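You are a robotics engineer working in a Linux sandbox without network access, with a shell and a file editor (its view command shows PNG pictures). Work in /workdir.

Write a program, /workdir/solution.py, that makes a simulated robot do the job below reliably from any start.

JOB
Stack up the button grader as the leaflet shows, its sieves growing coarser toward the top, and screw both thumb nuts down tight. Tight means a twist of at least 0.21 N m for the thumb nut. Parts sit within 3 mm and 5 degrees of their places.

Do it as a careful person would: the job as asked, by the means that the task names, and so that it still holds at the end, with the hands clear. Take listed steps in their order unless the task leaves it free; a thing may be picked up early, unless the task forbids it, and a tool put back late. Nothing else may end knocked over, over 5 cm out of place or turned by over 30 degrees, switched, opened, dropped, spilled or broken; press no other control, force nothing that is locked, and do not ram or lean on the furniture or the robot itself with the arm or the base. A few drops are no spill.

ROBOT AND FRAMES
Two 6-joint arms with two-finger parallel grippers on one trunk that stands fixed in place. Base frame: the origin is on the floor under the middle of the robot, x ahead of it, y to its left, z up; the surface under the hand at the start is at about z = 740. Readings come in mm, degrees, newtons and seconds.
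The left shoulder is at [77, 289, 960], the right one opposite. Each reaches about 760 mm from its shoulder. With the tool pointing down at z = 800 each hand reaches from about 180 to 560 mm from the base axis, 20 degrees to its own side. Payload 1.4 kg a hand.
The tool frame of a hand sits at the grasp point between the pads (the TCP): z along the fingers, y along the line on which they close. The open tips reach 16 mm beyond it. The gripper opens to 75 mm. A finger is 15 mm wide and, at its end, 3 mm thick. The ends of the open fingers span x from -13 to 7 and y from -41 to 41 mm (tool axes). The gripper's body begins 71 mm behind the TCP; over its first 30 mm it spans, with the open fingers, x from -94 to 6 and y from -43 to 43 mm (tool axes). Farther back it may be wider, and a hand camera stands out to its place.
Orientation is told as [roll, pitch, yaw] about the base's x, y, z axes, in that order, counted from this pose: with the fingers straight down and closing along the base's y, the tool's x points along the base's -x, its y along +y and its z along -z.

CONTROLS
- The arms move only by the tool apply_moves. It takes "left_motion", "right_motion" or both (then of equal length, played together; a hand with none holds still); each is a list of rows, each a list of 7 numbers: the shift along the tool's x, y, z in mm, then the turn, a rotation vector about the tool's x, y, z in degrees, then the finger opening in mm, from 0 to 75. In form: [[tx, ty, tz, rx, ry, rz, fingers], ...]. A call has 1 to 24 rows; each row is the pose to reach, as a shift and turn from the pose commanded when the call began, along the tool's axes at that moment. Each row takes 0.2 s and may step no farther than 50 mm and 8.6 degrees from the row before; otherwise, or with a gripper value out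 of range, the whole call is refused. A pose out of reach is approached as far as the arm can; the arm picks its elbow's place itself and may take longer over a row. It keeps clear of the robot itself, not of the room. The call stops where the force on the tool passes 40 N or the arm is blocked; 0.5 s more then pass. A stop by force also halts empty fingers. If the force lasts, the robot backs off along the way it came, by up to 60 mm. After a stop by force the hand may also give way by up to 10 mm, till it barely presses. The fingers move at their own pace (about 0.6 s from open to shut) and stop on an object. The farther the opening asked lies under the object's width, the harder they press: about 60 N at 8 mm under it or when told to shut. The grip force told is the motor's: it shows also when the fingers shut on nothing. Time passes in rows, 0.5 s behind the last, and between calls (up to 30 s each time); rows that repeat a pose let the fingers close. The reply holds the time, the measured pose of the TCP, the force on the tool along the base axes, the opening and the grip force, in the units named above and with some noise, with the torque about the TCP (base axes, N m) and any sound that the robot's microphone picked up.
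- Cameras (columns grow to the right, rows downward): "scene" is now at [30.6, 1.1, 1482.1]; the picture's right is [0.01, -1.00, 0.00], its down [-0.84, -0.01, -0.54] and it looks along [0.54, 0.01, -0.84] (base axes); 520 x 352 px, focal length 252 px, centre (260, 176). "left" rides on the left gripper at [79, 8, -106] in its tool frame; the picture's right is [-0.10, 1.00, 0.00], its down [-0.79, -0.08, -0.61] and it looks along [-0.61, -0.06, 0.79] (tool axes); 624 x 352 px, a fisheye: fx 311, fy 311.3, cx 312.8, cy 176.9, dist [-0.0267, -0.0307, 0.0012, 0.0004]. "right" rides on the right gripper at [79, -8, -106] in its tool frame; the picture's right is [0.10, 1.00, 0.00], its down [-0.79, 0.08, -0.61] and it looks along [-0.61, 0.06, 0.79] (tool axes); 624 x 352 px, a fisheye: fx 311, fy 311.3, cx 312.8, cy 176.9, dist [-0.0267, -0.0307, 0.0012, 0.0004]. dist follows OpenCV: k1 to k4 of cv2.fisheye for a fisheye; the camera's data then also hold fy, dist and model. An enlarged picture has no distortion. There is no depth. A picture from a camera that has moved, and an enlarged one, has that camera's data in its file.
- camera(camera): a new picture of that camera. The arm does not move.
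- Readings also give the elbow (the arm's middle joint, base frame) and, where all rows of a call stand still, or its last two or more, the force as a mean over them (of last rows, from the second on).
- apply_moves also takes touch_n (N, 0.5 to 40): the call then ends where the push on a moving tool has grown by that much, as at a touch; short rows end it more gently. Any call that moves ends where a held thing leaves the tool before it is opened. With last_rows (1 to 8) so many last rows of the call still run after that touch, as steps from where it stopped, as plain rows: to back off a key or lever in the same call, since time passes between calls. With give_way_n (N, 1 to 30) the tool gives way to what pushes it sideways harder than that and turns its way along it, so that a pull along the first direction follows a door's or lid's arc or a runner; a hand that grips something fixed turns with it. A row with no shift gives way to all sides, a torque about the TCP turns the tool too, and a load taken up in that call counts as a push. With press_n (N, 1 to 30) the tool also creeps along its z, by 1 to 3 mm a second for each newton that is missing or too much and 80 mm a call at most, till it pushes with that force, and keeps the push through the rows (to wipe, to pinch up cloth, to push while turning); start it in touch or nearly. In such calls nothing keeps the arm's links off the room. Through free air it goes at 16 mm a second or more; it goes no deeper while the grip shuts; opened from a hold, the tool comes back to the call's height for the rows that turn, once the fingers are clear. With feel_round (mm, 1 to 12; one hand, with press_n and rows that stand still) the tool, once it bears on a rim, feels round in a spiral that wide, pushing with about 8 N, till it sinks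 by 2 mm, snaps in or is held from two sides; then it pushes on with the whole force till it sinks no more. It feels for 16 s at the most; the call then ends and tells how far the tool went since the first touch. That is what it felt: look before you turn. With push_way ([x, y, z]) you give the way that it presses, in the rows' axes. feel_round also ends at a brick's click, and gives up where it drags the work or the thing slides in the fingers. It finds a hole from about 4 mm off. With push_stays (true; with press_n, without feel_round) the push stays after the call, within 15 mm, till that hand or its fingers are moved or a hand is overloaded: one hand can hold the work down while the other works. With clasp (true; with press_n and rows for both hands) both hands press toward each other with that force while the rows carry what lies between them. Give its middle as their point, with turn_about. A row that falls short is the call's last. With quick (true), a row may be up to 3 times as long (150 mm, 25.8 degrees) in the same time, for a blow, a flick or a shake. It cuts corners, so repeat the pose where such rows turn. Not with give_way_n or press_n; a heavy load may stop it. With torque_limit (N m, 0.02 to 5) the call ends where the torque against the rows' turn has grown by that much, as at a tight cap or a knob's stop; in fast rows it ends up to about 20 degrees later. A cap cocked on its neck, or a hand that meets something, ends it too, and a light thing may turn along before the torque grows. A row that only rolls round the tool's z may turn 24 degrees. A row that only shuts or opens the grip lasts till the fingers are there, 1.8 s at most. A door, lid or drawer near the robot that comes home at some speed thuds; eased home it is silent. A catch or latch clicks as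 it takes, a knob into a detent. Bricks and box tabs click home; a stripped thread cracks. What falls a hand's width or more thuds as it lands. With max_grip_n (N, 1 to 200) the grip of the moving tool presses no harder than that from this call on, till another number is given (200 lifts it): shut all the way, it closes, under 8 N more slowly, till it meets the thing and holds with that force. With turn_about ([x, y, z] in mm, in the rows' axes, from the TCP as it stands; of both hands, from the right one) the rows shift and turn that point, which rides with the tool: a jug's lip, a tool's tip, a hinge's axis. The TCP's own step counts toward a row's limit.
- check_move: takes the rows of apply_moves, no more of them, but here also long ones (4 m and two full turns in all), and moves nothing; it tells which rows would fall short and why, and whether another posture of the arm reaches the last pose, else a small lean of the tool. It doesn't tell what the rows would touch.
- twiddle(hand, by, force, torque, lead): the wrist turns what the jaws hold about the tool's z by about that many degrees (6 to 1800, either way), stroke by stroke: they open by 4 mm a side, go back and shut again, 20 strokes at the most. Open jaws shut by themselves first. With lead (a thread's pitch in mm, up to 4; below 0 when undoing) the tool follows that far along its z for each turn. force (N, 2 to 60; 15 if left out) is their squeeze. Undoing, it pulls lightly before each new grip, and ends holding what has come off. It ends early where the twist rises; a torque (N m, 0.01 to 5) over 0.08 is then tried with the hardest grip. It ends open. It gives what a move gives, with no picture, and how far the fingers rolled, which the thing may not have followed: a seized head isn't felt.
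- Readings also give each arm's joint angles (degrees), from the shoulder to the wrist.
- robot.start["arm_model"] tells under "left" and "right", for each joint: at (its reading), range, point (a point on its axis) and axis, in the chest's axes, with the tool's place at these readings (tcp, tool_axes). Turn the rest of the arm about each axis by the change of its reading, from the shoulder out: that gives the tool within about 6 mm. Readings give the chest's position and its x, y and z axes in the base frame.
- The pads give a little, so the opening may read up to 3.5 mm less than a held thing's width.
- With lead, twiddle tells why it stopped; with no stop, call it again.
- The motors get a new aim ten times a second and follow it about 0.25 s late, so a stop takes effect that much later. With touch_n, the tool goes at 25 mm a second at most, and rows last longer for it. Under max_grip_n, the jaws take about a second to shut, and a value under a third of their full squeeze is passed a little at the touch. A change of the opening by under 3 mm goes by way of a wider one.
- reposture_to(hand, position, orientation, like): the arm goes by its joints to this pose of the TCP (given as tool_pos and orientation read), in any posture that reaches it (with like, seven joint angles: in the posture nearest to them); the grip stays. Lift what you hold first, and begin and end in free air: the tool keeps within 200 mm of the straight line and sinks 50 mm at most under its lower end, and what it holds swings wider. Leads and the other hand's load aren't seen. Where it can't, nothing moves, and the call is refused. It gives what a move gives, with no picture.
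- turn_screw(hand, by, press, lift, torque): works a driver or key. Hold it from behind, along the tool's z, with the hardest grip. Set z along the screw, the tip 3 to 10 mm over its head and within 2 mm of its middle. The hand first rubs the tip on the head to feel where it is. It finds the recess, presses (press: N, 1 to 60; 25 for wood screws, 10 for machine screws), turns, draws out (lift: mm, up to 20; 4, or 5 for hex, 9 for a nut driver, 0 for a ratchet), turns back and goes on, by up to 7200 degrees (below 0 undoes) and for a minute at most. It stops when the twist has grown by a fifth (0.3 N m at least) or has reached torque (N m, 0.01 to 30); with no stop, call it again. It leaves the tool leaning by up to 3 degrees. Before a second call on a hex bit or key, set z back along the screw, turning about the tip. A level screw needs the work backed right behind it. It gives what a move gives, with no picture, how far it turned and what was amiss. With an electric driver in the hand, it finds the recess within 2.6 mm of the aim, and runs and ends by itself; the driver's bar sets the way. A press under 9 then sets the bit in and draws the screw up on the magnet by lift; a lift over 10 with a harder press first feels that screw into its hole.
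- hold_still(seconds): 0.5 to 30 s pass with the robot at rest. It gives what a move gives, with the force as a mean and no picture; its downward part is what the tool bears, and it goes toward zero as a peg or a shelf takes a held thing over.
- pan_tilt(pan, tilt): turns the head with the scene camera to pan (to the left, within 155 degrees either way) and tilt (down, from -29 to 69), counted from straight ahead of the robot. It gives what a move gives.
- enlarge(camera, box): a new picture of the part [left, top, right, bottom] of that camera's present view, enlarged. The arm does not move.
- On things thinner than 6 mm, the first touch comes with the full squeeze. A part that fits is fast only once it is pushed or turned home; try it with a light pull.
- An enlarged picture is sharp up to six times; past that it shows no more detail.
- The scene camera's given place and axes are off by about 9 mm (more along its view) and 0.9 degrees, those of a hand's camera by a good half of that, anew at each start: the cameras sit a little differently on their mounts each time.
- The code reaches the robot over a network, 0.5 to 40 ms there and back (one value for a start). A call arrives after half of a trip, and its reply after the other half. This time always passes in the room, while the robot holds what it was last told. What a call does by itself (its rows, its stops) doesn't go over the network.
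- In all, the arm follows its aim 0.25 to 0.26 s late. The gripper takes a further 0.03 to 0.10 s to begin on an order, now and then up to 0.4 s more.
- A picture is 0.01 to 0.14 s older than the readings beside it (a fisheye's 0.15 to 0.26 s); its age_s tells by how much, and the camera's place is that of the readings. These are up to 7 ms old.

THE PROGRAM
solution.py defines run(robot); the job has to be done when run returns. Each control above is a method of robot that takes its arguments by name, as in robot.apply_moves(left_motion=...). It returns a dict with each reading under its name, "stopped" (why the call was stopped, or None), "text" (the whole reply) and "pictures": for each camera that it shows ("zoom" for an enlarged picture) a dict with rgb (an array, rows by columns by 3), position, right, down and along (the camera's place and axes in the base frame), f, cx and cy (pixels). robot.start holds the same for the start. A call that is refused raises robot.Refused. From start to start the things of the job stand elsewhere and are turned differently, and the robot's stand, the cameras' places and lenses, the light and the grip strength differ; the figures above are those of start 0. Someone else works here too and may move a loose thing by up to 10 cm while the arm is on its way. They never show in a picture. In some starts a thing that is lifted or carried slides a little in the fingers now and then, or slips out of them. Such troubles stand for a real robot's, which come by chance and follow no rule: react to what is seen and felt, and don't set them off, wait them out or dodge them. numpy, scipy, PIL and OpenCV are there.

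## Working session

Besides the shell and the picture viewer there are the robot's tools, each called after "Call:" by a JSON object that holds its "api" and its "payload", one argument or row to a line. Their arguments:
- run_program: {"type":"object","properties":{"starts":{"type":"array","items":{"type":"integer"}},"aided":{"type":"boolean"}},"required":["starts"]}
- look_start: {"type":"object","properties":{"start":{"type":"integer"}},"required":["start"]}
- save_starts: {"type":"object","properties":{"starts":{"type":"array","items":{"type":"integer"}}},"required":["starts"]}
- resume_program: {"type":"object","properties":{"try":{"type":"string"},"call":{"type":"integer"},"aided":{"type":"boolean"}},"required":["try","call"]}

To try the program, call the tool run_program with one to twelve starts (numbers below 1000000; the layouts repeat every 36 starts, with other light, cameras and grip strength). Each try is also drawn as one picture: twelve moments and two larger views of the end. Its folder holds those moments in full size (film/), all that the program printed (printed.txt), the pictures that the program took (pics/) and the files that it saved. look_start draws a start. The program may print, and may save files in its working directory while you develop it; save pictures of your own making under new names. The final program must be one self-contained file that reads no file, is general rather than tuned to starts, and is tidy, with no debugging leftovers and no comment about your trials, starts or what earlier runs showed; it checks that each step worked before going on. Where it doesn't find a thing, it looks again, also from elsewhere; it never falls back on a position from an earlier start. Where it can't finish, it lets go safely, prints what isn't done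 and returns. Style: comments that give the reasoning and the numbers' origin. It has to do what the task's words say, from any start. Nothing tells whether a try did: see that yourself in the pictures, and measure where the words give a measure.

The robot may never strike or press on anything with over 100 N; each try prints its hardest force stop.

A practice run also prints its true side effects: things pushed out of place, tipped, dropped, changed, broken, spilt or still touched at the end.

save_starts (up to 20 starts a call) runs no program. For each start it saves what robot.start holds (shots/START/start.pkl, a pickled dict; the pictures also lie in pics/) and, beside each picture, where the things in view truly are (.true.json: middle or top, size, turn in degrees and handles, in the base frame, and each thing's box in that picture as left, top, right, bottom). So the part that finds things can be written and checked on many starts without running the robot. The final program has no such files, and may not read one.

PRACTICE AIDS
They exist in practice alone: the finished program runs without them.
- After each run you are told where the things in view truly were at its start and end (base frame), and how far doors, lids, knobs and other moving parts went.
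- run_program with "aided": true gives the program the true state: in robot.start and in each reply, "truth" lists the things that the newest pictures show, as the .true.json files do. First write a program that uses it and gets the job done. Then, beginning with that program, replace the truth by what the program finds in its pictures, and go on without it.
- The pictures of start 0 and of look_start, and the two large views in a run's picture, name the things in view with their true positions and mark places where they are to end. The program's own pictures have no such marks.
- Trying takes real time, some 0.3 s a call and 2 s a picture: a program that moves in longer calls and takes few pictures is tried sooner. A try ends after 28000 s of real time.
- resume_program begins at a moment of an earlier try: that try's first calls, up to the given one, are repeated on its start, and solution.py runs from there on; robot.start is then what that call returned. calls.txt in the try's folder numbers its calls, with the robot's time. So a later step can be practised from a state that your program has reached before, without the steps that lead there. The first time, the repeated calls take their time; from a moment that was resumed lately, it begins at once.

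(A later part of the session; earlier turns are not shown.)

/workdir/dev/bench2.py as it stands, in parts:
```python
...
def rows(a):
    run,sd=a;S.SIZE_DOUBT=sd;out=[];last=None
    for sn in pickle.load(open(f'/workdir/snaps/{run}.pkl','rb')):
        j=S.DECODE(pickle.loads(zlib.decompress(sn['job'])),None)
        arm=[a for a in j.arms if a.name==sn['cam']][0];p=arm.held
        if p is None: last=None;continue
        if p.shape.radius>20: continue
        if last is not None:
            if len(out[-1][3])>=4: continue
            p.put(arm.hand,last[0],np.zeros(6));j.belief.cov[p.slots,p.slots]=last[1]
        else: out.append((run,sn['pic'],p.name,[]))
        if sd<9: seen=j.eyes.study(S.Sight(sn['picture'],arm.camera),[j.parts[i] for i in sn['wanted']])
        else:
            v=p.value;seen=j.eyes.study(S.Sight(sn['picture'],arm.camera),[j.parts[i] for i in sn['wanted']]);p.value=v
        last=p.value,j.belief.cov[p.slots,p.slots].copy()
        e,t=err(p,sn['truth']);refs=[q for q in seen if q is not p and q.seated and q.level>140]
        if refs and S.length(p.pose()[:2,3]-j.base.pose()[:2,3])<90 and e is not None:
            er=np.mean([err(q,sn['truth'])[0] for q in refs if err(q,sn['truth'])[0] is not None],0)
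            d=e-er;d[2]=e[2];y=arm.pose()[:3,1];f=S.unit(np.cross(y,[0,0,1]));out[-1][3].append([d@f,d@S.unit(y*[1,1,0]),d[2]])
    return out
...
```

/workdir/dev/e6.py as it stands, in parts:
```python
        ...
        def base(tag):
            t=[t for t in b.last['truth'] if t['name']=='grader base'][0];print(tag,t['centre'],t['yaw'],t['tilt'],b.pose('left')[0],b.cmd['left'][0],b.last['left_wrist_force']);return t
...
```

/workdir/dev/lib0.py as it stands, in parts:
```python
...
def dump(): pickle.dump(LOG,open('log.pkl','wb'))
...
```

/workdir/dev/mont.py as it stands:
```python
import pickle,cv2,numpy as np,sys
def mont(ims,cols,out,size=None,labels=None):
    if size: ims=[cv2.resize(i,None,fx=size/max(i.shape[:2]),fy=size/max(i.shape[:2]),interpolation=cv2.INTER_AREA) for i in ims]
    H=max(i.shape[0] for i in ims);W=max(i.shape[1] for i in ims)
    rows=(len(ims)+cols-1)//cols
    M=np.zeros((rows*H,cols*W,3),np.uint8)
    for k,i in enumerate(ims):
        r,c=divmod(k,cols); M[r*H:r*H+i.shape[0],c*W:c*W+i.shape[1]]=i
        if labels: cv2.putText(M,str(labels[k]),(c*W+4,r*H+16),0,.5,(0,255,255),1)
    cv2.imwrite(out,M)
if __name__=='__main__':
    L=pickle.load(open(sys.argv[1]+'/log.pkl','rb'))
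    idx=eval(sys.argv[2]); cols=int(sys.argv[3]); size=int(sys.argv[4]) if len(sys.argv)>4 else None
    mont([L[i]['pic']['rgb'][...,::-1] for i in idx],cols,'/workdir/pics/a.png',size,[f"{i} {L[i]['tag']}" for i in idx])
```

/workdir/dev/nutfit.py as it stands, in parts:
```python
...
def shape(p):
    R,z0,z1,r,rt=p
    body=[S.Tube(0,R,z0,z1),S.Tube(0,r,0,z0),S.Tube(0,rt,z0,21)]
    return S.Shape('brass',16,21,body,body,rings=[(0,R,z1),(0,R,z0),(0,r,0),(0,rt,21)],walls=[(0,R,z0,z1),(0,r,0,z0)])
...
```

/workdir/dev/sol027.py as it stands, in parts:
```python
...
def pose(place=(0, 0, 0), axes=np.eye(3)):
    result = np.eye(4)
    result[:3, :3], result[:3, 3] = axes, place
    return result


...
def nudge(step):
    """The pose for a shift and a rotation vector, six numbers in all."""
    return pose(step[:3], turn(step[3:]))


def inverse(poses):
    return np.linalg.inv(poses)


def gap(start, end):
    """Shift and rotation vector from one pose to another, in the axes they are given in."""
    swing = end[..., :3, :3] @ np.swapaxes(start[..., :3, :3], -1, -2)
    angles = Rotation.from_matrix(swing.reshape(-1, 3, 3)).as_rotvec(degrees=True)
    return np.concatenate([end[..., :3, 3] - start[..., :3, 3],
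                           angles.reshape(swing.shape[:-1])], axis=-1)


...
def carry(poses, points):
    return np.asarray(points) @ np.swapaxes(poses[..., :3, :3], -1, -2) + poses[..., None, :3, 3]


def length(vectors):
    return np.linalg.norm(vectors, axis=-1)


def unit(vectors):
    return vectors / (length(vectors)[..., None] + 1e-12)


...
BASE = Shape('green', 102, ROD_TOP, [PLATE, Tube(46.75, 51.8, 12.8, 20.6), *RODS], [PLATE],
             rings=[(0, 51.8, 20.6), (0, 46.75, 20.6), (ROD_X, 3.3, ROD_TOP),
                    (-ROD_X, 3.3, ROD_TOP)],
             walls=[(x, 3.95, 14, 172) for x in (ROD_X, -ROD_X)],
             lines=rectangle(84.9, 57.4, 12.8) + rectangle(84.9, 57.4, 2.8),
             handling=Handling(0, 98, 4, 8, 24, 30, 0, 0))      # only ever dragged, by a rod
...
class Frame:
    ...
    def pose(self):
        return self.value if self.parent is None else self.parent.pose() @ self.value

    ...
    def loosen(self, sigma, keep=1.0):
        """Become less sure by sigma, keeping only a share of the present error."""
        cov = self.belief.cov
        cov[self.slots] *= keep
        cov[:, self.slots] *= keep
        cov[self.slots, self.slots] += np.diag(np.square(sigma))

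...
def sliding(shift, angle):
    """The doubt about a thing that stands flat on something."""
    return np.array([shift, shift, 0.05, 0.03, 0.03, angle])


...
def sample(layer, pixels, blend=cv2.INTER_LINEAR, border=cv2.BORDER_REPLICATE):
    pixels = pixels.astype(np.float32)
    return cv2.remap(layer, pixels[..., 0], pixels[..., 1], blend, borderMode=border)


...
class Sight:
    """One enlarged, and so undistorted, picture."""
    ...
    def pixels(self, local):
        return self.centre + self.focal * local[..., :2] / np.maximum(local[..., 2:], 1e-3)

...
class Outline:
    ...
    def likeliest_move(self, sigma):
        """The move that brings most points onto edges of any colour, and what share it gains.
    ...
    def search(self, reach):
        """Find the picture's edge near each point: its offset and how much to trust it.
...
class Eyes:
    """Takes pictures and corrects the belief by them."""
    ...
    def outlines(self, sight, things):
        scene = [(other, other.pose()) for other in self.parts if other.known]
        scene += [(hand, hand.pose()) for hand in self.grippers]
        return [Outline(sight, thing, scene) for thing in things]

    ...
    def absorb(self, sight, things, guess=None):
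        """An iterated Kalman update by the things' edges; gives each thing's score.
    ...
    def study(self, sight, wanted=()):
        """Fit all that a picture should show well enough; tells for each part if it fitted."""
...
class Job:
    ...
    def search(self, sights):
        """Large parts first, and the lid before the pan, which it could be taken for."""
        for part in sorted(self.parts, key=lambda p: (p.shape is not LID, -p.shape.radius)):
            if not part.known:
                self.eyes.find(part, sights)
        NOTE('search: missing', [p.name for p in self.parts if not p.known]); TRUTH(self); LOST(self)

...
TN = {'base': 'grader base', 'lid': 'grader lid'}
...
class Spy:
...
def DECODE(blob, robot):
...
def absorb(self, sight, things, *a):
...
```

```bash
cd /workdir; grep -h "last look" runs/027_start*/notes.txt | cut -c1-150; grep -h "fit p.* scene" runs/027_start*/notes.txt | grep "base.*lid" | cut -c1-220 | tail -12; grep -n "left the" runs/023_start*/notes.txt | head; cat /tmp/snapA.txt /tmp/snapB.txt
```

```text
[873 1425s] last look base catc! pink teal! oran! purp lid clam coll thum thum
[859 1414s] last look base catc! pink! teal oran purp lid clam coll coll thum thum
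[763 1206s] last look base catc! pink teal oran purp lid clam coll thum thum
[835 1376s] last look base catc! pink teal oran purp lid clam coll thum thum
[789 1234s] last look base catc! pink teal oran purp lid clam thum thum
[738 1178s] last look base pink teal! purp lid clam coll thum thum
[975 1502s] last look base catc! pink teal oran! purp! lid clam coll coll thum thum
[842 1283s] last look base catc! pink teal oran purp lid clam coll thum thum
[888 1420s] last look base catc! pink teal oran lid clam coll coll thum thum
[857 1348s] last look base catc! pink teal purp lid clam coll coll thum thum
[796 1249s] last look base catc! pink teal oran purp lid clam coll thum thum
[973 1668s] last look base catc! pink teal oran purp lid clam coll coll thum thum
[975 1502s]   fit p167.1 scene f=929 base=0.98 catc=0.05 pink=0.58 teal=0.55 oran=0.19 purp=0.30 lid=1.00 clam=0.82 coll=0.90 coll=0.82 thum=1.00 thum=1.00
[975 1502s]   fit p167.2 scene f=929 base=0.98 pink=0.47 teal=0.50 lid=0.97 clam=0.81 coll=0.90 coll=0.82 thum=1.00 thum=1.00
[842 1283s]   fit p150.1 scene f=827 base=0.95 catc=0.11 pink=0.57 teal=0.53 oran=0.73 purp=0.71 lid=0.97 clam=0.89 coll=0.80 thum=1.00 thum=0.90
[842 1283s]   fit p150.2 scene f=827 base=0.95 pink=0.57 teal=0.58 oran=0.73 purp=0.71 lid=0.97 clam=0.89 coll=0.80 thum=1.00 thum=0.90
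[888 1420s]   fit p145.1 scene f=824 base=0.98 catc=0.06 pink=0.58 teal=0.73 oran=0.80 lid=0.96 clam=0.92 coll=0.80 coll=0.91 thum=0.95 thum=1.00
[888 1420s]   fit p145.2 scene f=824 base=0.98 pink=0.55 teal=0.73 oran=0.80 lid=0.96 clam=0.92 coll=0.80 coll=0.91 thum=0.95 thum=1.00
[857 1348s]   fit p155.1 scene f=803 base=1.00 catc=0.12 pink=0.57 teal=0.64 purp=0.64 lid=1.00 clam=0.95 coll=0.78 coll=1.00 thum=1.00 thum=1.00
[857 1348s]   fit p155.2 scene f=803 base=1.00 pink=0.57 teal=0.64 purp=0.64 lid=1.00 clam=1.00 coll=0.78 coll=1.00 thum=1.00 thum=1.00
[796 1249s]   fit p151.1 scene f=916 base=0.98 catc=0.15 pink=0.64 teal=0.61 oran=0.65 purp=0.65 lid=0.97 clam=0.91 coll=0.91 thum=1.00 thum=0.96
[796 1249s]   fit p151.2 scene f=916 base=0.98 pink=0.68 teal=0.61 oran=0.65 purp=0.65 lid=0.97 clam=0.91 coll=0.82 thum=1.00 thum=0.96
[973 1668s]   fit p165.1 scene f=913 base=0.92 catc=0.10 pink=0.62 teal=0.59 oran=0.67 purp=0.82 lid=1.00 clam=0.95 coll=0.80 coll=0.80 thum=1.00 thum=0.95
[973 1668s]   fit p165.2 scene f=913 base=0.94 pink=0.62 teal=0.59 oran=0.67 purp=0.82 lid=1.00 clam=0.95 coll=0.80 coll=0.80 thum=1.00 thum=0.95
runs/023_start1/notes.txt:360:[362 564s]   TEXT stopped in row 9 (left hand): the held thing left the tool; the commanded pose is now the measured one
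runs/023_start1/notes.txt:361:[363 564s] TROUBLE the left arm stopped: stopped in row 9 (left hand): the held thing left the tool; the commanded pose is now the measured one
```

```bash
cd /workdir; sed -n 350,366p runs/023_start1/notes.txt | cut -c1-170; cat > dev/scores.py <<'EOF'
# usage: scores.py run... : metrics of true and false fits of table parts / base in hand pictures
import sys,pickle,zlib,numpy as np, sol027 as S
from scipy.linalg import eigh
S.Eyes.absorb=S._absorb; S.NOTE=lambda *a:None
class R: start=None; Refused=Exception
def metrics(job,sight,part):
    l=job.eyes.outlines(sight,[part])[0]
    if not l.border.any(): return None
    l.search(l.fine)
    hit=(l.trust>0)&(abs(l.offsets)<.7*l.fine)
    paint=(hit&(l.inside>.25))[l.border].mean()
    s=l.slopes[:,[0,1,5] if part.shape in (S.BASE,S.BAR) else [0,1]]
    def least(h,w=1):
        try: return eigh((s.T*(h*w))@s,(s.T*w)@s+1e-9*np.eye(s.shape[1]),eigvals_only=True)[0]
        except Exception: return 0
    good=hit&((l.inside>.25)|~l.border)
    return [paint,hit.mean(),hit[l.border].mean(),least(hit),least(good),least(hit,l.border),least(good,l.border),(l.inside>.25)[l.border].mean(),l.in_view,len(hit)]
rng=np.random.default_rng(0)
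for run in sys.argv[1:]:
    out=[]
    for sn in pickle.load(open(f'/workdir/snaps/{run}.pkl','rb')):
        def load():
            j=S.DECODE(pickle.loads(zlib.decompress(sn['job'])),S.Spy(R))
            cam=j.scene if sn['cam']=='scene' else [a.camera for a in j.arms if a.name==sn['cam']][0]
            return j,S.Sight(sn['picture'],cam)
        j,sight=load(); wanted=[j.parts[k] for k in sn['wanted']]
        found=j.eyes.study(sight,wanted)
        true={j.parts.index(p):p.pose() for p in found}
        for p in found:
            m=metrics(j,sight,p)
            kind='held' if isinstance(p.parent,S.Gripper) else 'seated' if p.seated else 'table' if p.parent is None else 'other'
            if m: out.append((sn['pic'],p.name,kind,p in wanted,'T',0,m))
        for k in sn['wanted']:
            if j.parts[k].parent is not None or not found.get(j.parts[k]): continue
            for rep in range(4):
                j2,s2=load(); p=j2.parts[k]; a=rng.uniform(0,6.3); d=rng.choice([6,10,16,25,40])
                if p.shape in (S.BAR,S.BASE) and rep%2: a=rng.choice([0,np.pi])+rng.normal()*.1
                p.value=p.value@S.nudge([d*np.cos(a),d*np.sin(a),0,0,0,rng.normal()*(3 if rep>1 else 0)])
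                f=j2.eyes.study(s2,[j2.parts[q] for q in sn['wanted']])
                if f.get(p):
                    g=S.gap(true[k],p.pose()); e=max(S.length(g[:3]),abs(g[5])*1.2 if p.shape in (S.BAR,S.BASE) else 0)
                    m=metrics(j2,s2,p)
                    if m: out.append((sn['pic'],p.name,'table',True,'S',e,m))
    pickle.dump(out,open(f'/workdir/snaps/sc_{run}.pkl','wb')); print(run,len(out),flush=True)
EOF
sleep 400; cat /tmp/snapA.txt /tmp/snapB.txt
```

```text
[347 529s]   fit p104.2 right f=313 teal=0.58 oran=0.74 lid=0.97 coll=1.00
[347 529s] released lid True [ 1.73  1.68  0.92  0.68 -0.09 -0.  ]
[347 529s]   err base(7.3,23.2,-0.3) lid(5.6,21.4,0.6)
[348 531s] CHECKPOINT 348
[348 531s] PICK clamp bar 1.8 left 41 (np.float64(-95.0942218323633), np.float64(200.06605029275613), 0)
[356 555s]   fit p105.1 left f=514 clam=1.00 coll=0.91 thum=0.53 thum=0.70
[359 558s]   fit p106.1 left f=370 base=0.83 clam=1.00 coll=1.00 thum=0.62 thum=0.71
[360 560s]     landed [ 0.59 -0.06 -0.69 -0.02 -0.15 -0.05]
[361 561s] gripped clamp bar 31.7 44.7 [ 0.76 -0.18 -0.06 -0.13 -0.17 -0.06]
[361 561s]   err clam(7.0,21.3,-0.1)
[362 564s]   TEXT stopped in row 9 (left hand): the held thing left the tool; the commanded pose is now the measured one
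[363 564s] TROUBLE the left arm stopped: stopped in row 9 (left hand): the held thing left the tool; the commanded pose is now the measured one
[363 564s] CHECKPOINT 363
[374 576s]   fit p113.1 scene f=1487 clam=1.00
[374 576s] survey: missing []
[374 576s]   err base(7.3,23.2,-0.3) catc(7.3,22.9,-0.5) pink(7.4,22.7,-0.2) teal(6.7,22.2,0.4) oran(5.7,22.3,-0.2) purp(7.1,21.9,-0.7) lid(3.3,21.3,-0.3) clam(6.5,21.5,0
[374 576s] PICK clamp bar 1.82 left 41 (np.float64(-95.05818028074384), 60, 0)
Mishap: the thumb nut is not where it was seen.
The grader is stacked up and tight.
123 873 873
Mishap: the purple sieve is not where it was seen.
The grader is stacked up and tight.
141 975 975
Mishap: the left arm stopped: out of reach.
The grader is stacked up and tight.
129 763 763
The grader is stacked up and tight.
124 789 789
The grader is stacked up and tight.
131 842 842
Mishap: the clamp bar is not where it was seen.
The grader is stacked up and tight.
125 796 796
The grader is stacked up and tight.
126 859 859
Mishap: the left arm stopped: out of reach.
Mishap: the left arm stopped: out of reach.
The grader is stacked up and tight.
132 835 835
The grader is stacked up and tight.
120 738 738
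The grader is stacked up and tight.
126 888 888
```

```bash
cd /workdir/dev; export OMP_NUM_THREADS=1 OPENBLAS_NUM_THREADS=1; sleep 45; ls ../snaps | wc -l; (python3 scores.py 027_start39 027_start45 027_start41 027_start43 027_start47 027_start51 > /tmp/scA.txt 2>&1 &); (python3 scores.py 027_start52 027_start40 027_start42 027_start44 027_start49 027_start55 > /tmp/scB.txt 2>&1 &); sleep 480; cat /tmp/scA.txt /tmp/scB.txt
```

```text
16
027_start39 675
027_start45 691
027_start41 766
027_start52 686
027_start40 679
027_start42 695
```

```bash
cd /workdir/dev; cat > scores2.py <<'EOF'
import glob,pickle,numpy as np
np.set_printoptions(precision=2,suppress=True,linewidth=200)
D=[(f[-11:-4],)+r for f in sorted(glob.glob('/workdir/snaps/sc_027*.pkl')) for r in pickle.load(open(f,'rb'))]
grp=lambda n:'sieve' if 'sieve' in n else n
print('cols: paint, hit, hitB, least(hit), least(good), least(hit,B), least(good,B), inside')
for g in ['base','catch pan','sieve','lid','clamp bar','collar','thumb nut']:
    T=np.array([r[7][:8] for r in D if grp(r[2])==g and r[3]=='table' and r[5]=='T' and r[4]])
    print(g,len(T))
    for q in (0,.03,.1,.5): print('   true q',q,np.quantile(T,q,axis=0))
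    F=np.array([r[7][:8] for r in D if grp(r[2])==g and r[5]=='S' and r[6]>2.5])
    ok=sum(1 for r in D if grp(r[2])==g and r[5]=='S' and r[6]<=2.5)
    print('   shifted: right',ok,'wrong',len(F))
    if len(F):
        for q in (.5,.9,1): print('   false q',q,np.quantile(F,q,axis=0))
EOF
python3 scores2.py
```

```text
cols: paint, hit, hitB, least(hit), least(good), least(hit,B), least(good,B), inside
base 98
   true q 0 [0.56 0.44 0.56 0.08 0.04 0.   0.   0.72]
   true q 0.03 [0.65 0.47 0.67 0.13 0.13 0.   0.   0.75]
   true q 0.1 [0.72 0.59 0.77 0.25 0.25 0.02 0.   0.9 ]
   true q 0.5 [0.94 0.89 0.96 0.72 0.72 0.83 0.77 0.99]
   shifted: right 200 wrong 160
   false q 0.5 [0.69 0.56 0.75 0.31 0.28 0.23 0.07 0.89]
   false q 0.9 [0.91 0.8  0.95 0.62 0.62 0.73 0.63 1.  ]
   false q 1 [1.   0.98 1.   0.95 0.95 1.   1.   1.  ]
catch pan 16
   true q 0 [0.85 0.87 0.85 0.84 0.84 0.94 0.94 1.  ]
   true q 0.03 [0.85 0.88 0.85 0.84 0.84 0.95 0.95 1.  ]
   true q 0.1 [0.86 0.89 0.86 0.85 0.85 0.96 0.96 1.  ]
   true q 0.5 [0.96 0.91 0.96 0.89 0.89 0.99 0.99 1.  ]
   shifted: right 57 wrong 7
   false q 0.5 [0.65 0.67 0.7  0.5  0.5  0.4  0.37 1.  ]
   false q 0.9 [0.9  0.83 0.9  0.75 0.75 0.85 0.85 1.  ]
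   false q 1 [0.92 0.86 0.92 0.81 0.81 0.96 0.96 1.  ]
sieve 57
   true q 0 [0.06 0.28 0.39 0.12 0.09 0.12 0.   0.18]
   true q 0.03 [0.72 0.82 0.78 0.77 0.71 0.5  0.34 0.78]
   true q 0.1 [0.75 0.84 0.82 0.79 0.73 0.54 0.4  0.81]
   true q 0.5 [0.88 0.89 0.89 0.86 0.83 0.69 0.66 0.95]
   shifted: right 196 wrong 28
   false q 0.5 [0.67 0.61 0.7  0.38 0.38 0.35 0.28 0.97]
   false q 0.9 [0.83 0.83 0.85 0.78 0.77 0.6  0.52 1.  ]
   false q 1 [0.92 0.86 0.92 0.82 0.81 0.77 0.77 1.  ]
lid 14
   true q 0 [0.93 0.88 0.95 0.79 0.76 0.9  0.82 0.95]
   true q 0.03 [0.94 0.88 0.95 0.79 0.77 0.9  0.85 0.96]
   true q 0.1 [0.95 0.89 0.96 0.79 0.78 0.91 0.9  0.98]
   true q 0.5 [0.98 0.96 0.98 0.92 0.92 0.95 0.94 1.  ]
   shifted: right 56 wrong 0
clamp bar 21
   true q 0 [0.08 0.12 0.11 0.03 0.03 0.   0.   0.36]
   true q 0.03 [0.38 0.61 0.63 0.49 0.3  0.53 0.26 0.5 ]
   true q 0.1 [0.77 0.95 0.99 0.85 0.72 0.94 0.45 0.77]
   true q 0.5 [1.   0.97 1.   0.96 0.95 1.   1.   1.  ]
   shifted: right 25 wrong 48
   false q 0.5 [0.85 0.7  0.88 0.2  0.19 0.13 0.12 0.92]
   false q 0.9 [0.91 0.79 0.94 0.47 0.47 0.5  0.49 1.  ]
   false q 1 [0.95 0.97 1.   0.94 0.91 1.   0.93 1.  ]
collar 28
   true q 0 [0.83 0.9  0.83 0.81 0.81 0.62 0.62 1.  ]
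   true q 0.03 [0.86 0.91 0.86 0.82 0.82 0.68 0.68 1.  ]
   true q 0.1 [0.88 0.92 0.88 0.83 0.83 0.7  0.7  1.  ]
   true q 0.5 [0.98 0.96 0.98 0.93 0.93 0.96 0.96 1.  ]
   shifted: right 87 wrong 8
   false q 0.5 [0.97 0.96 0.97 0.94 0.94 0.96 0.96 1.  ]
   false q 0.9 [0.99 0.98 0.99 0.97 0.97 0.98 0.98 1.  ]
   false q 1 [1.   0.98 1.   0.97 0.97 1.   1.   1.  ]
thumb nut 32
   true q 0 [0.26 0.55 0.59 0.5  0.29 0.53 0.09 0.48]
   true q 0.03 [0.48 0.69 0.75 0.58 0.55 0.66 0.4  0.55]
   true q 0.1 [0.58 0.76 0.82 0.7  0.64 0.74 0.45 0.66]
   true q 0.5 [0.77 0.82 0.93 0.79 0.72 0.91 0.72 0.84]
   shifted: right 106 wrong 9
   false q 0.5 [0.65 0.79 0.8  0.69 0.64 0.76 0.62 0.87]
   false q 0.9 [0.79 0.88 0.96 0.87 0.77 0.95 0.73 0.96]
   false q 1 [0.84 0.94 0.97 0.94 0.83 0.96 0.81 0.98]
```

```bash
cd /workdir/dev; sleep 200; cat /tmp/scA.txt /tmp/scB.txt | wc -l; cat >> scores2.py <<'EOF'
print()
from collections import defaultdict
L=defaultdict(list)
for r in D:
    if r[2]=='base' and r[5]=='T': L[r[0]].append(r)
for k,v in L.items():
    print(k,len(v),' '.join(f"{r[1]}{'w' if r[4] else ''}:{r[7][3]:.2f}/{r[7][0]:.1f}/{r[7][8]:.1f}" for r in v if r[7][3]<.5)[:600])
for g in ['catch pan','sieve','lid','clamp bar','collar','thumb nut']:
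  for kind,w in (('seated',None),('other',None),('held',None),('table',False)):
    T=np.array([r[7][:4] for r in D if grp(r[2])==g and r[3]==kind and r[5]=='T' and (w is None or r[4]==w)])
    if len(T): print(g,kind,len(T),'paint',np.quantile(T[:,0],[.03,.1,.5]),'least',np.quantile(T[:,3],[.03,.1,.5]))
EOF
python3 scores2.py | sed -n '/^$/,$p'
```

```text
10

start39 45 34w:0.42/0.9/0.4 45:0.40/0.3/0.4 48:0.49/0.6/0.3 51:0.44/0.6/0.3 56:0.27/0.1/0.2 65:0.20/0.1/0.2 66:0.40/0.7/0.2
start40 46 31w:0.44/1.0/0.3 40:0.27/1.0/0.3 43:0.37/1.0/0.2 47w:0.12/0.8/0.1 49:0.18/0.9/0.2 50:0.24/1.0/0.3 88:0.45/1.0/0.3 89:0.43/1.0/0.4 90:0.42/1.0/0.4 91:0.28/1.0/0.2 98w:0.27/0.6/0.1
start41 57 29:0.37/0.7/0.2 42:0.47/0.8/0.3 49:0.49/0.2/0.3 58:0.43/0.9/0.3 78w:0.47/0.8/0.4 86w:0.25/1.0/0.2 102w:0.40/1.0/0.2
start42 50 40w:0.44/0.9/0.3 41w:0.49/0.8/0.3 43:0.46/0.9/0.3 48:0.17/0.8/0.3 59:0.20/0.7/0.2 63w:0.49/0.9/0.2 64:0.35/0.8/0.2 65:0.38/0.9/0.3 66:0.40/0.8/0.3 67:0.43/1.0/0.2 80:0.19/0.5/0.2 81:0.33/0.7/0.2 82:0.43/1.0/0.2 84:0.47/0.7/0.3 85:0.24/0.2/0.4 97:0.46/0.7/0.2 98:0.38/0.3/0.3
start43 53 33w:0.34/0.7/0.5 34w:0.31/0.3/0.4 35:0.41/0.8/0.4 39w:0.24/1.0/0.2 40:0.28/0.9/0.3 41:0.24/0.9/0.3 42:0.49/1.0/0.3 43:0.29/0.9/0.3 47w:0.49/0.6/0.2 48:0.27/0.7/0.4 49:0.36/0.8/0.4 50:0.39/0.7/0.4 51:0.25/0.8/0.3 55w:0.16/0.3/0.2 63w:0.05/0.4/0.2 64:0.24/0.4/0.2 67:0.31/0.7/0.2 71w:0.30/0.6/0.2 72:0.22/0.6/0.2 88:0.48/0.8/0.4 89:0.48/0.8/0.5 108w:0.36/0.7/0.3 116:0.19/0.9/0.2 131w:0.44/0.6/0.3
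start44 50 50:0.43/0.9/0.3 73:0.15/0.5/0.2 79w:0.49/0.9/0.2 82:0.26/0.9/0.2 87w:0.45/0.7/0.6 88:0.18/0.1/0.2 89:0.10/0.1/0.2 104:0.20/0.5/0.2 105:0.24/0.3/0.2 106:0.10/0.2/0.2 107:0.09/0.2/0.2 111:0.10/0.2/0.2 113:0.13/0.2/0.2 114:0.10/0.1/0.2 132:0.36/0.6/0.2
start45 45 42w:0.49/1.0/0.2 48w:0.25/0.8/0.4 49w:0.18/0.7/0.3 50w:0.33/0.9/0.4 51w:0.18/0.8/0.4 52w:0.41/0.9/0.4 53w:0.21/0.8/0.4 54w:0.12/0.7/0.4 55:0.26/0.7/0.3 59w:0.23/0.8/0.3 60:0.46/0.7/0.3 61:0.38/0.6/0.3 62:0.28/0.4/0.3 63:0.48/0.8/0.3 68:0.40/0.7/0.3 69:0.22/0.5/0.3 70:0.29/0.5/0.3 71:0.45/0.6/0.3 76:0.27/0.9/0.2 77:0.12/0.8/0.3 78:0.29/0.8/0.3 79:0.34/0.8/0.3 94:0.15/0.2/0.2 110:0.49/0.9/0.3
start47 50 48:0.32/0.6/0.2 50:0.26/0.3/0.3 58:0.45/0.7/0.5 64:0.45/0.8/0.3 86:0.26/0.7/0.3
start49 42 38:0.42/0.8/0.3 45:0.42/0.9/0.4 61:0.36/0.3/0.2 62:0.22/0.7/0.2 64:0.00/0.6/0.3
start52 44 33w:0.43/0.8/0.4 34w:0.16/0.6/0.4 35:0.43/0.8/0.3 40:0.45/0.7/0.3 41:0.44/0.8/0.3 42:0.38/0.8/0.3 47w:0.08/0.7/0.2 48:0.39/0.6/0.3 49:0.44/0.7/0.3 50:0.47/0.7/0.3 51:0.41/0.6/0.3 56:0.39/1.0/0.4 57:0.43/1.0/0.4 58:0.33/1.0/0.3 59:0.44/1.0/0.3 71w:0.13/0.9/0.3 72:0.22/0.8/0.3 73:0.32/1.0/0.3
catch pan seated 275 paint [0.   0.   0.03] least [0.17 0.25 0.6 ]
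catch pan other 10 paint [0.61 0.74 0.93] least [0.49 0.69 0.92]
catch pan held 54 paint [0.8  0.83 0.91] least [0.65 0.69 0.81]
catch pan table 50 paint [0.84 0.91 1.  ] least [0.66 0.73 0.84]
sieve seated 1123 paint [0.14 0.33 0.69] least [0.16 0.4  0.85]
sieve other 40 paint [0.58 0.68 0.91] least [0.33 0.5  0.89]
sieve held 202 paint [0.66 0.71 0.79] least [0.64 0.7  0.81]
sieve table 458 paint [0.54 0.66 0.84] least [0.64 0.7  0.81]
lid seated 341 paint [0.72 0.88 0.95] least [0.47 0.71 0.94]
lid other 10 paint [0.9  0.9  0.94] least [0.87 0.88 0.94]
lid held 50 paint [0.88 0.9  0.96] least [0.7  0.72 0.81]
lid table 127 paint [0.6  0.75 0.92] least [0.55 0.64 0.79]
clamp bar seated 473 paint [0.65 0.83 0.95] least [0.17 0.39 0.93]
clamp bar other 10 paint [0.9  0.9  0.98] least [0.33 0.65 0.94]
clamp bar held 56 paint [0.5  0.81 0.97] least [0.63 0.9  0.94]
clamp bar table 117 paint [0.84 0.98 1.  ] least [0.62 0.68 0.86]
collar seated 479 paint [0.64 0.83 0.96] least [0.43 0.68 0.92]
collar other 20 paint [0.93 0.94 0.97] least [0.9  0.92 0.95]
collar held 104 paint [0.81 0.93 1.  ] least [0.65 0.76 0.92]
collar table 196 paint [0.8  0.84 0.95] least [0.72 0.77 0.87]
thumb nut seated 324 paint [0.5  0.6  0.71] least [0.51 0.61 0.81]
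thumb nut other 20 paint [0.64 0.68 0.74] least [0.68 0.7  0.83]
thumb nut held 102 paint [0.56 0.58 0.66] least [0.73 0.79 0.93]
thumb nut table 200 paint [0.48 0.69 0.92] least [0.4  0.48 0.72]
```

```bash
cd /workdir/dev; grep -l DRAG ../runs/027_*/notes.txt | cut -c13-19 | tr '\n' ' '; python3 - <<'EOF'
import cv2,glob
from mont import mont
L=[('43','40'),('43','63'),('44','88'),('44','106'),('52','47'),('40','49')]
ims=[]
for s,i in L:
    fs=sorted(glob.glob(f"../runs/027_start{s}/fit/{i}.*.jpg"))
    ln=[l for l in open(f'../runs/027_start{s}/notes.txt') if f'fit p{i}.' in l and 'base' in l]
    k=ln[0].split('fit p')[1].split()[0]; print(s,ln[0].strip()[:140])
    ims.append(cv2.imread(f"../runs/027_start{s}/fit/{k}.jpg"))
mont(ims,3,'/workdir/pics/a.png',620,[s+':'+i for s,i in L])
EOF
```

```text
start42 start45 start47 start49 43 [104 168s]   fit p40.4 left f=465 base=0.86 catc=0.54 teal=0.75
43 [201 322s]   fit p63.2 right f=353 base=0.53 pink=0.21 teal=0.69 oran=0.92
44 [308 474s]   fit p88.2 left f=758 base=0.03 catc=0.00 pink=0.83 teal=0.78 oran=0.71 purp=0.74 lid=0.95 clam=0.92
44 [380 578s]   fit p106.2 left f=804 base=0.30 catc=0.00 pink=0.82 teal=0.64 oran=0.56 purp=0.44 lid=0.86 clam=0.80 coll=0.67 coll=0.28
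52 [134 217s]   fit p47.2 left f=371 base=0.72 pink=1.00 purp=0.74 coll=1.00
40 [146 236s]   fit p49.2 right f=394 base=0.94 catc=0.00 pink=0.82 lid=0.89
```

View /workdir/pics/a.png

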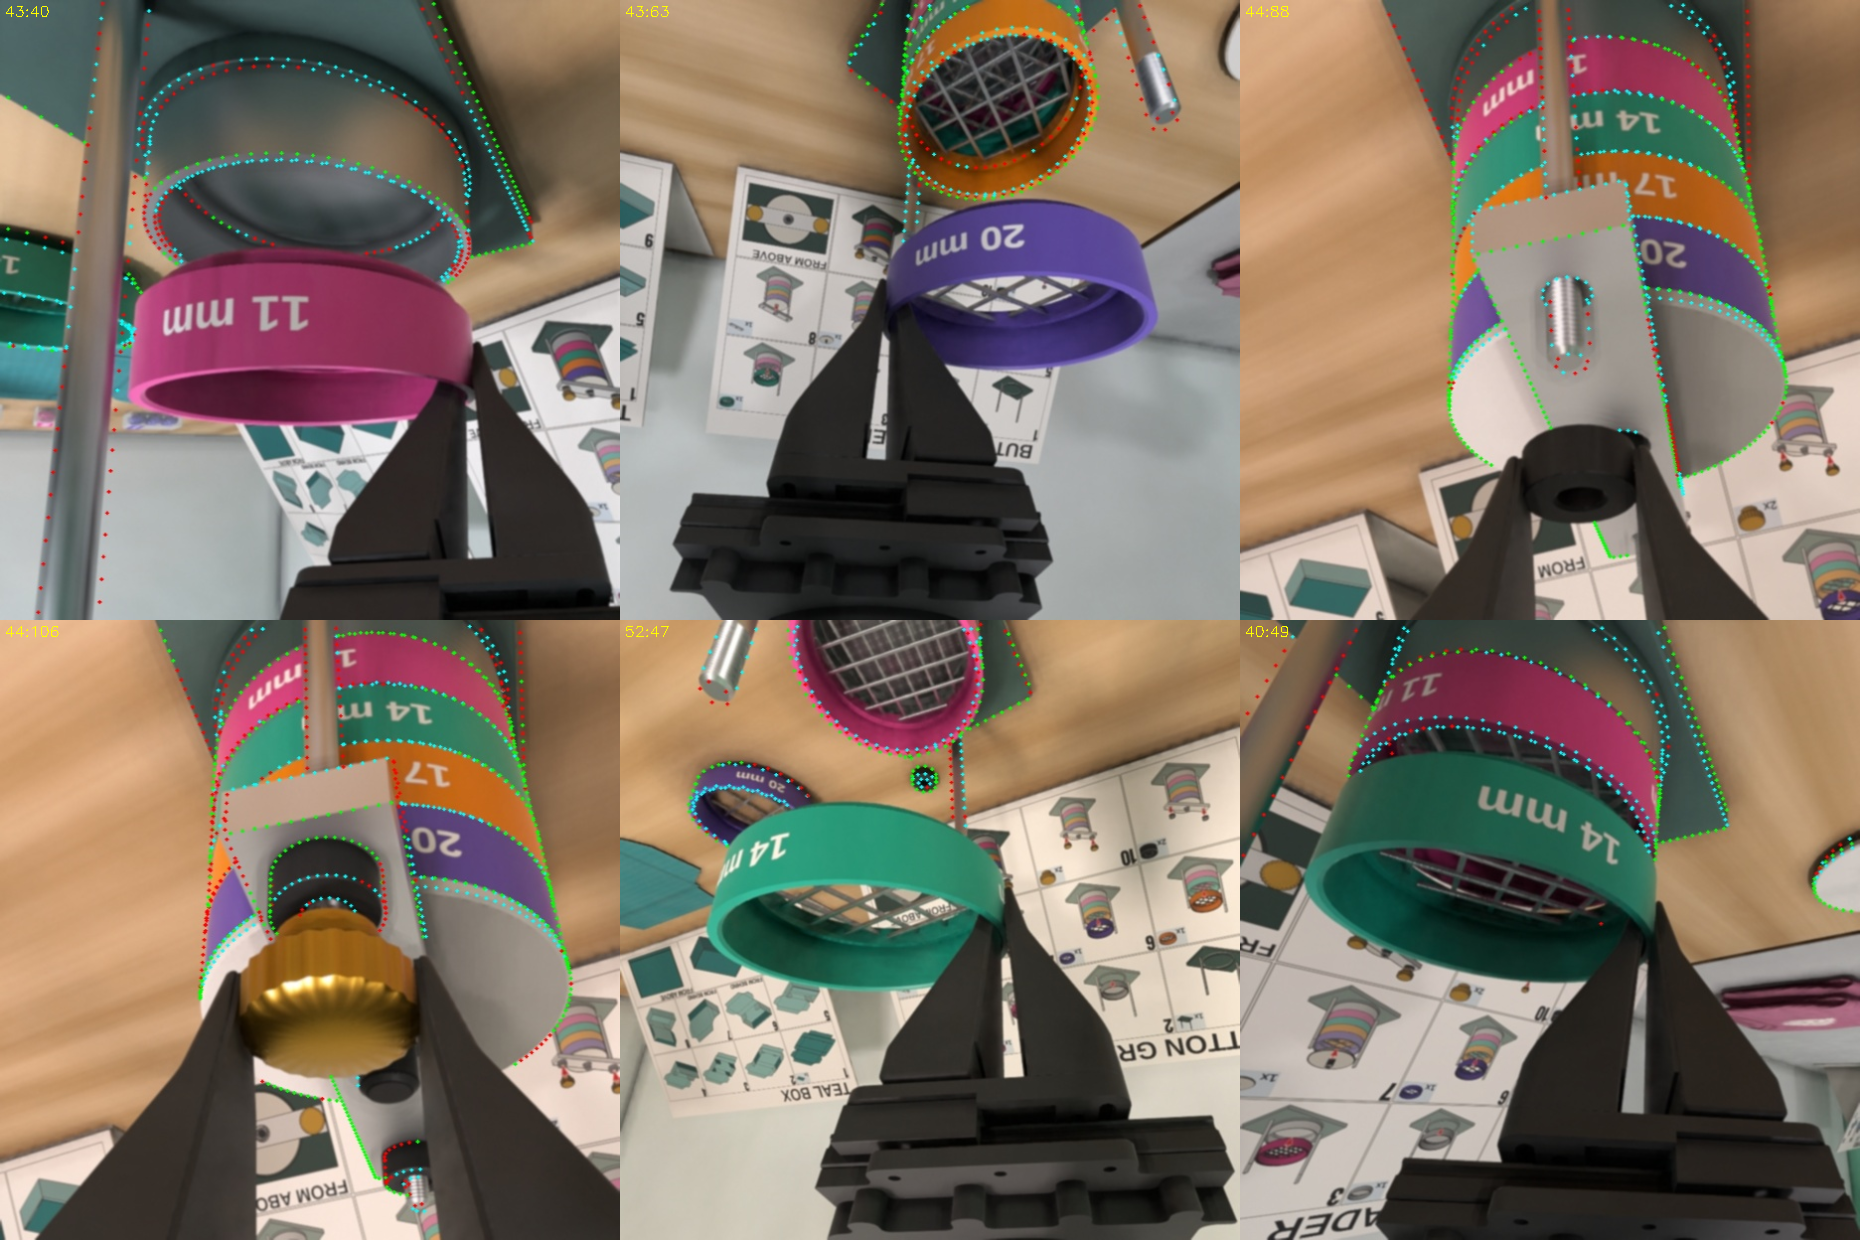

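```bash
cd /workdir/dev; cat > rodw.py <<'EOF'
import sys,pickle,zlib,numpy as np, sol027 as S, cv2
S.Eyes.absorb=S._absorb; S.NOTE=lambda *a:None
class R: start=None; Refused=Exception
zs=np.arange(16,176,2.); rs=np.arange(-8,8.01,.1); acc=[[] for z in zs]; strips=[]
for run in ['027_start39','027_start41','027_start51','027_start47','027_start40','027_start43']:
    for sn in pickle.load(open(f'/workdir/snaps/{run}.pkl','rb')):
        if sn['cam']=='scene': continue
        j=S.DECODE(pickle.loads(zlib.decompress(sn['job'])),S.Spy(R))
        if j.stack[6].seated: break
        cam=[a.camera for a in j.arms if a.name==sn['cam']][0]; sight=S.Sight(sn['picture'],cam)
        seen=S.inverse(cam.pose())@j.base.pose(); eye=S.inverse(seen)[:3,3]
        for x in (67,-67):
            t=S.unit(np.cross([0,0,1],eye-[x,0,0]))
            P=np.array([x,0,0])+zs[:,None,None]*[0,0,1]+rs[None,:,None]*t
            loc=S.carry(seen,P); px=sight.pixels(loc)
            ok=((px>2)&(px<sight.size-3)).all((1,2))&(loc[...,2].min(1)>30)&(sight.focal/loc[:,80,2]>2.2)
            if ok.sum()<15: continue
            im=S.sample(sight.image,px); im[~ok]=0
            if ok[-14:].all(): strips.append(im)
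            g=np.linalg.norm(im[:,2:]-im[:,:-2],axis=-1)
            for k in np.flatnonzero(ok):
                # autocorrelation of the gradient at widths 5..10
                acc[k].append([ (g[k,:-w]*g[k,w:]).max()/ (g[k].max()**2+1e-6) for w in range(55,95)])
for z,a in zip(zs,acc):
    if len(a)>5 and (z%16==0 or z>135): print(z,len(a),(55+np.mean(a,0).argmax())/20,end=' | ')
strips=strips[::max(1,len(strips)//10)][:10]
cv2.imwrite('/workdir/pics/a.png',cv2.resize(np.hstack(strips)[::-1,:,::-1].clip(0,255).astype(np.uint8),None,fx=1,fy=6))
EOF
python3 rodw.py
```

```text
16.0 56 3.75 | 32.0 84 3.8 | 48.0 100 3.8 | 64.0 114 3.75 | 80.0 118 3.75 | 96.0 130 3.75 | 112.0 132 3.75 | 128.0 148 3.75 | 136.0 152 3.75 | 138.0 155 3.8 | 140.0 152 3.75 | 142.0 152 3.75 | 144.0 157 3.8 | 146.0 157 3.8 | 148.0 155 3.75 | 150.0 155 3.2 | 152.0 155 3.5 | 154.0 152 3.85 | 156.0 150 3.8 | 158.0 148 3.1 | 160.0 144 3.0 | 162.0 142 2.95 | 164.0 141 2.9 | 166.0 139 2.9 | 168.0 134 3.75 | 170.0 131 3.75 | 172.0 129 3.85 | 174.0 128 3.8 | 
```

View /workdir/pics/a.png

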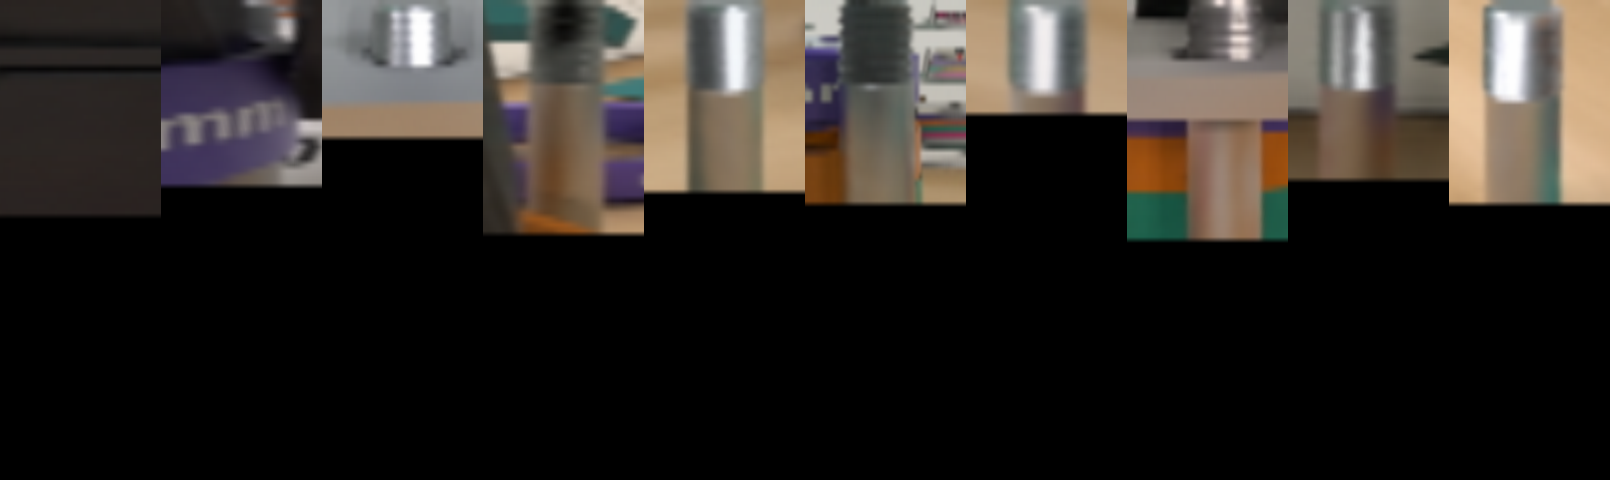

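```bash
cd /workdir/dev; cat > shear.py <<'EOF'
import sys,pickle,zlib,numpy as np, sol027 as S
from scipy.linalg import eigh
S.Eyes.absorb=S._absorb; S.NOTE=lambda *a:None
S.BASE.walls=[(x,3.78,14,172) for x in (67,-67)]
np.set_printoptions(precision=2,suppress=True,linewidth=200)
class R: start=None; Refused=Exception
def least(job,sight,part):
    l=job.eyes.outlines(sight,[part])[0]
    if len(l.pixels)<10: return np.nan
    l.search(l.fine); hit=(l.trust>0)&(abs(l.offsets)<.7*l.fine)
    return hit.mean()
def variant(j,sight,wanted,v):
    if v>=1:
        for p in j.stack[:6]:
            if p.seated: p.loosen(S.sliding(.8 if v<3 else 1.2,0))
    if v>=2:
        line=j.eyes.outlines(sight,[j.base])[0]
        if len(line.pixels)>30:
            move,gain=line.likeliest_move(np.array([1.5,1.5,.3,.05,.05,1]))
            if gain>.1:
                j.base.loosen(abs(move)*[1,1,0,0,0,1]+S.sliding(.3,.2)); j.eyes.absorb(sight,[j.base],move)
    return j.eyes.study(sight,wanted)
for run in sys.argv[1:]:
    res=[]
    for sn in pickle.load(open(f'/workdir/snaps/{run}.pkl','rb')):
        if sn['cam']=='scene': continue
        row=[]
        for v in range(4):
            j=S.DECODE(pickle.loads(zlib.decompress(sn['job'])),S.Spy(R))
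            wanted=[j.parts[k] for k in sn['wanted']]
            top=[p for p in j.stack[:6] if p.seated]
            if len(top)<2 or j.stack[7].seated or not any(p.parent is j.base or p is j.base for p in wanted): break
            cam=[a.camera for a in j.arms if a.name==sn['cam']][0]; sight=S.Sight(sn['picture'],cam)
            T={t['name']:np.array(t['centre'][:2]) for t in sn['truth']}; n=S.TN.get(top[-1].name,top[-1].name)
            if n not in T or 'grader base' not in T: break
            variant(j,sight,wanted,v)
            est=(top[-1].pose()-j.base.pose())[:2,3]
            row.append(np.r_[est-(T[n]-T['grader base']),least(j,sight,j.base)])
        if len(row)==4: res.append(row)
    res=np.array(res)
    print(run,len(res),'rms',np.sqrt((res[...,:2]**2).sum(-1).mean(0)),'hit',np.nanmean(res[...,2],0),flush=True)
EOF
export OMP_NUM_THREADS=1 OPENBLAS_NUM_THREADS=1; (python3 shear.py 027_start39 027_start45 027_start41 027_start43 027_start47 027_start51 > /tmp/a.txt 2>&1 &); python3 shear.py 027_start52 027_start40 027_start42 027_start44 027_start49 027_start55; sleep 20; cat /tmp/a.txt
```

```text
027_start52 30 rms [1.45 1.   0.87 0.86] hit [0.77 0.82 0.87 0.85]
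027_start40 33 rms [1.98 1.82 1.62 1.61] hit [0.63 0.7  0.8  0.81]
027_start42 30 rms [1.54 1.25 1.08 1.02] hit [0.66 0.73 0.84 0.83]
027_start44 30 rms [1.22 0.98 0.8  0.72] hit [0.64 0.71 0.79 0.81]
027_start49 32 rms [1.65 1.32 1.08 1.06] hit [0.58 0.65 0.78 0.78]
027_start55 32 rms [1.76 1.52 1.02 0.96] hit [0.52 0.58 0.86 0.87]
Still running in the background as job /tmp/bash_jobs.1000/fe9f790ba6e7 (pid 7806).
```

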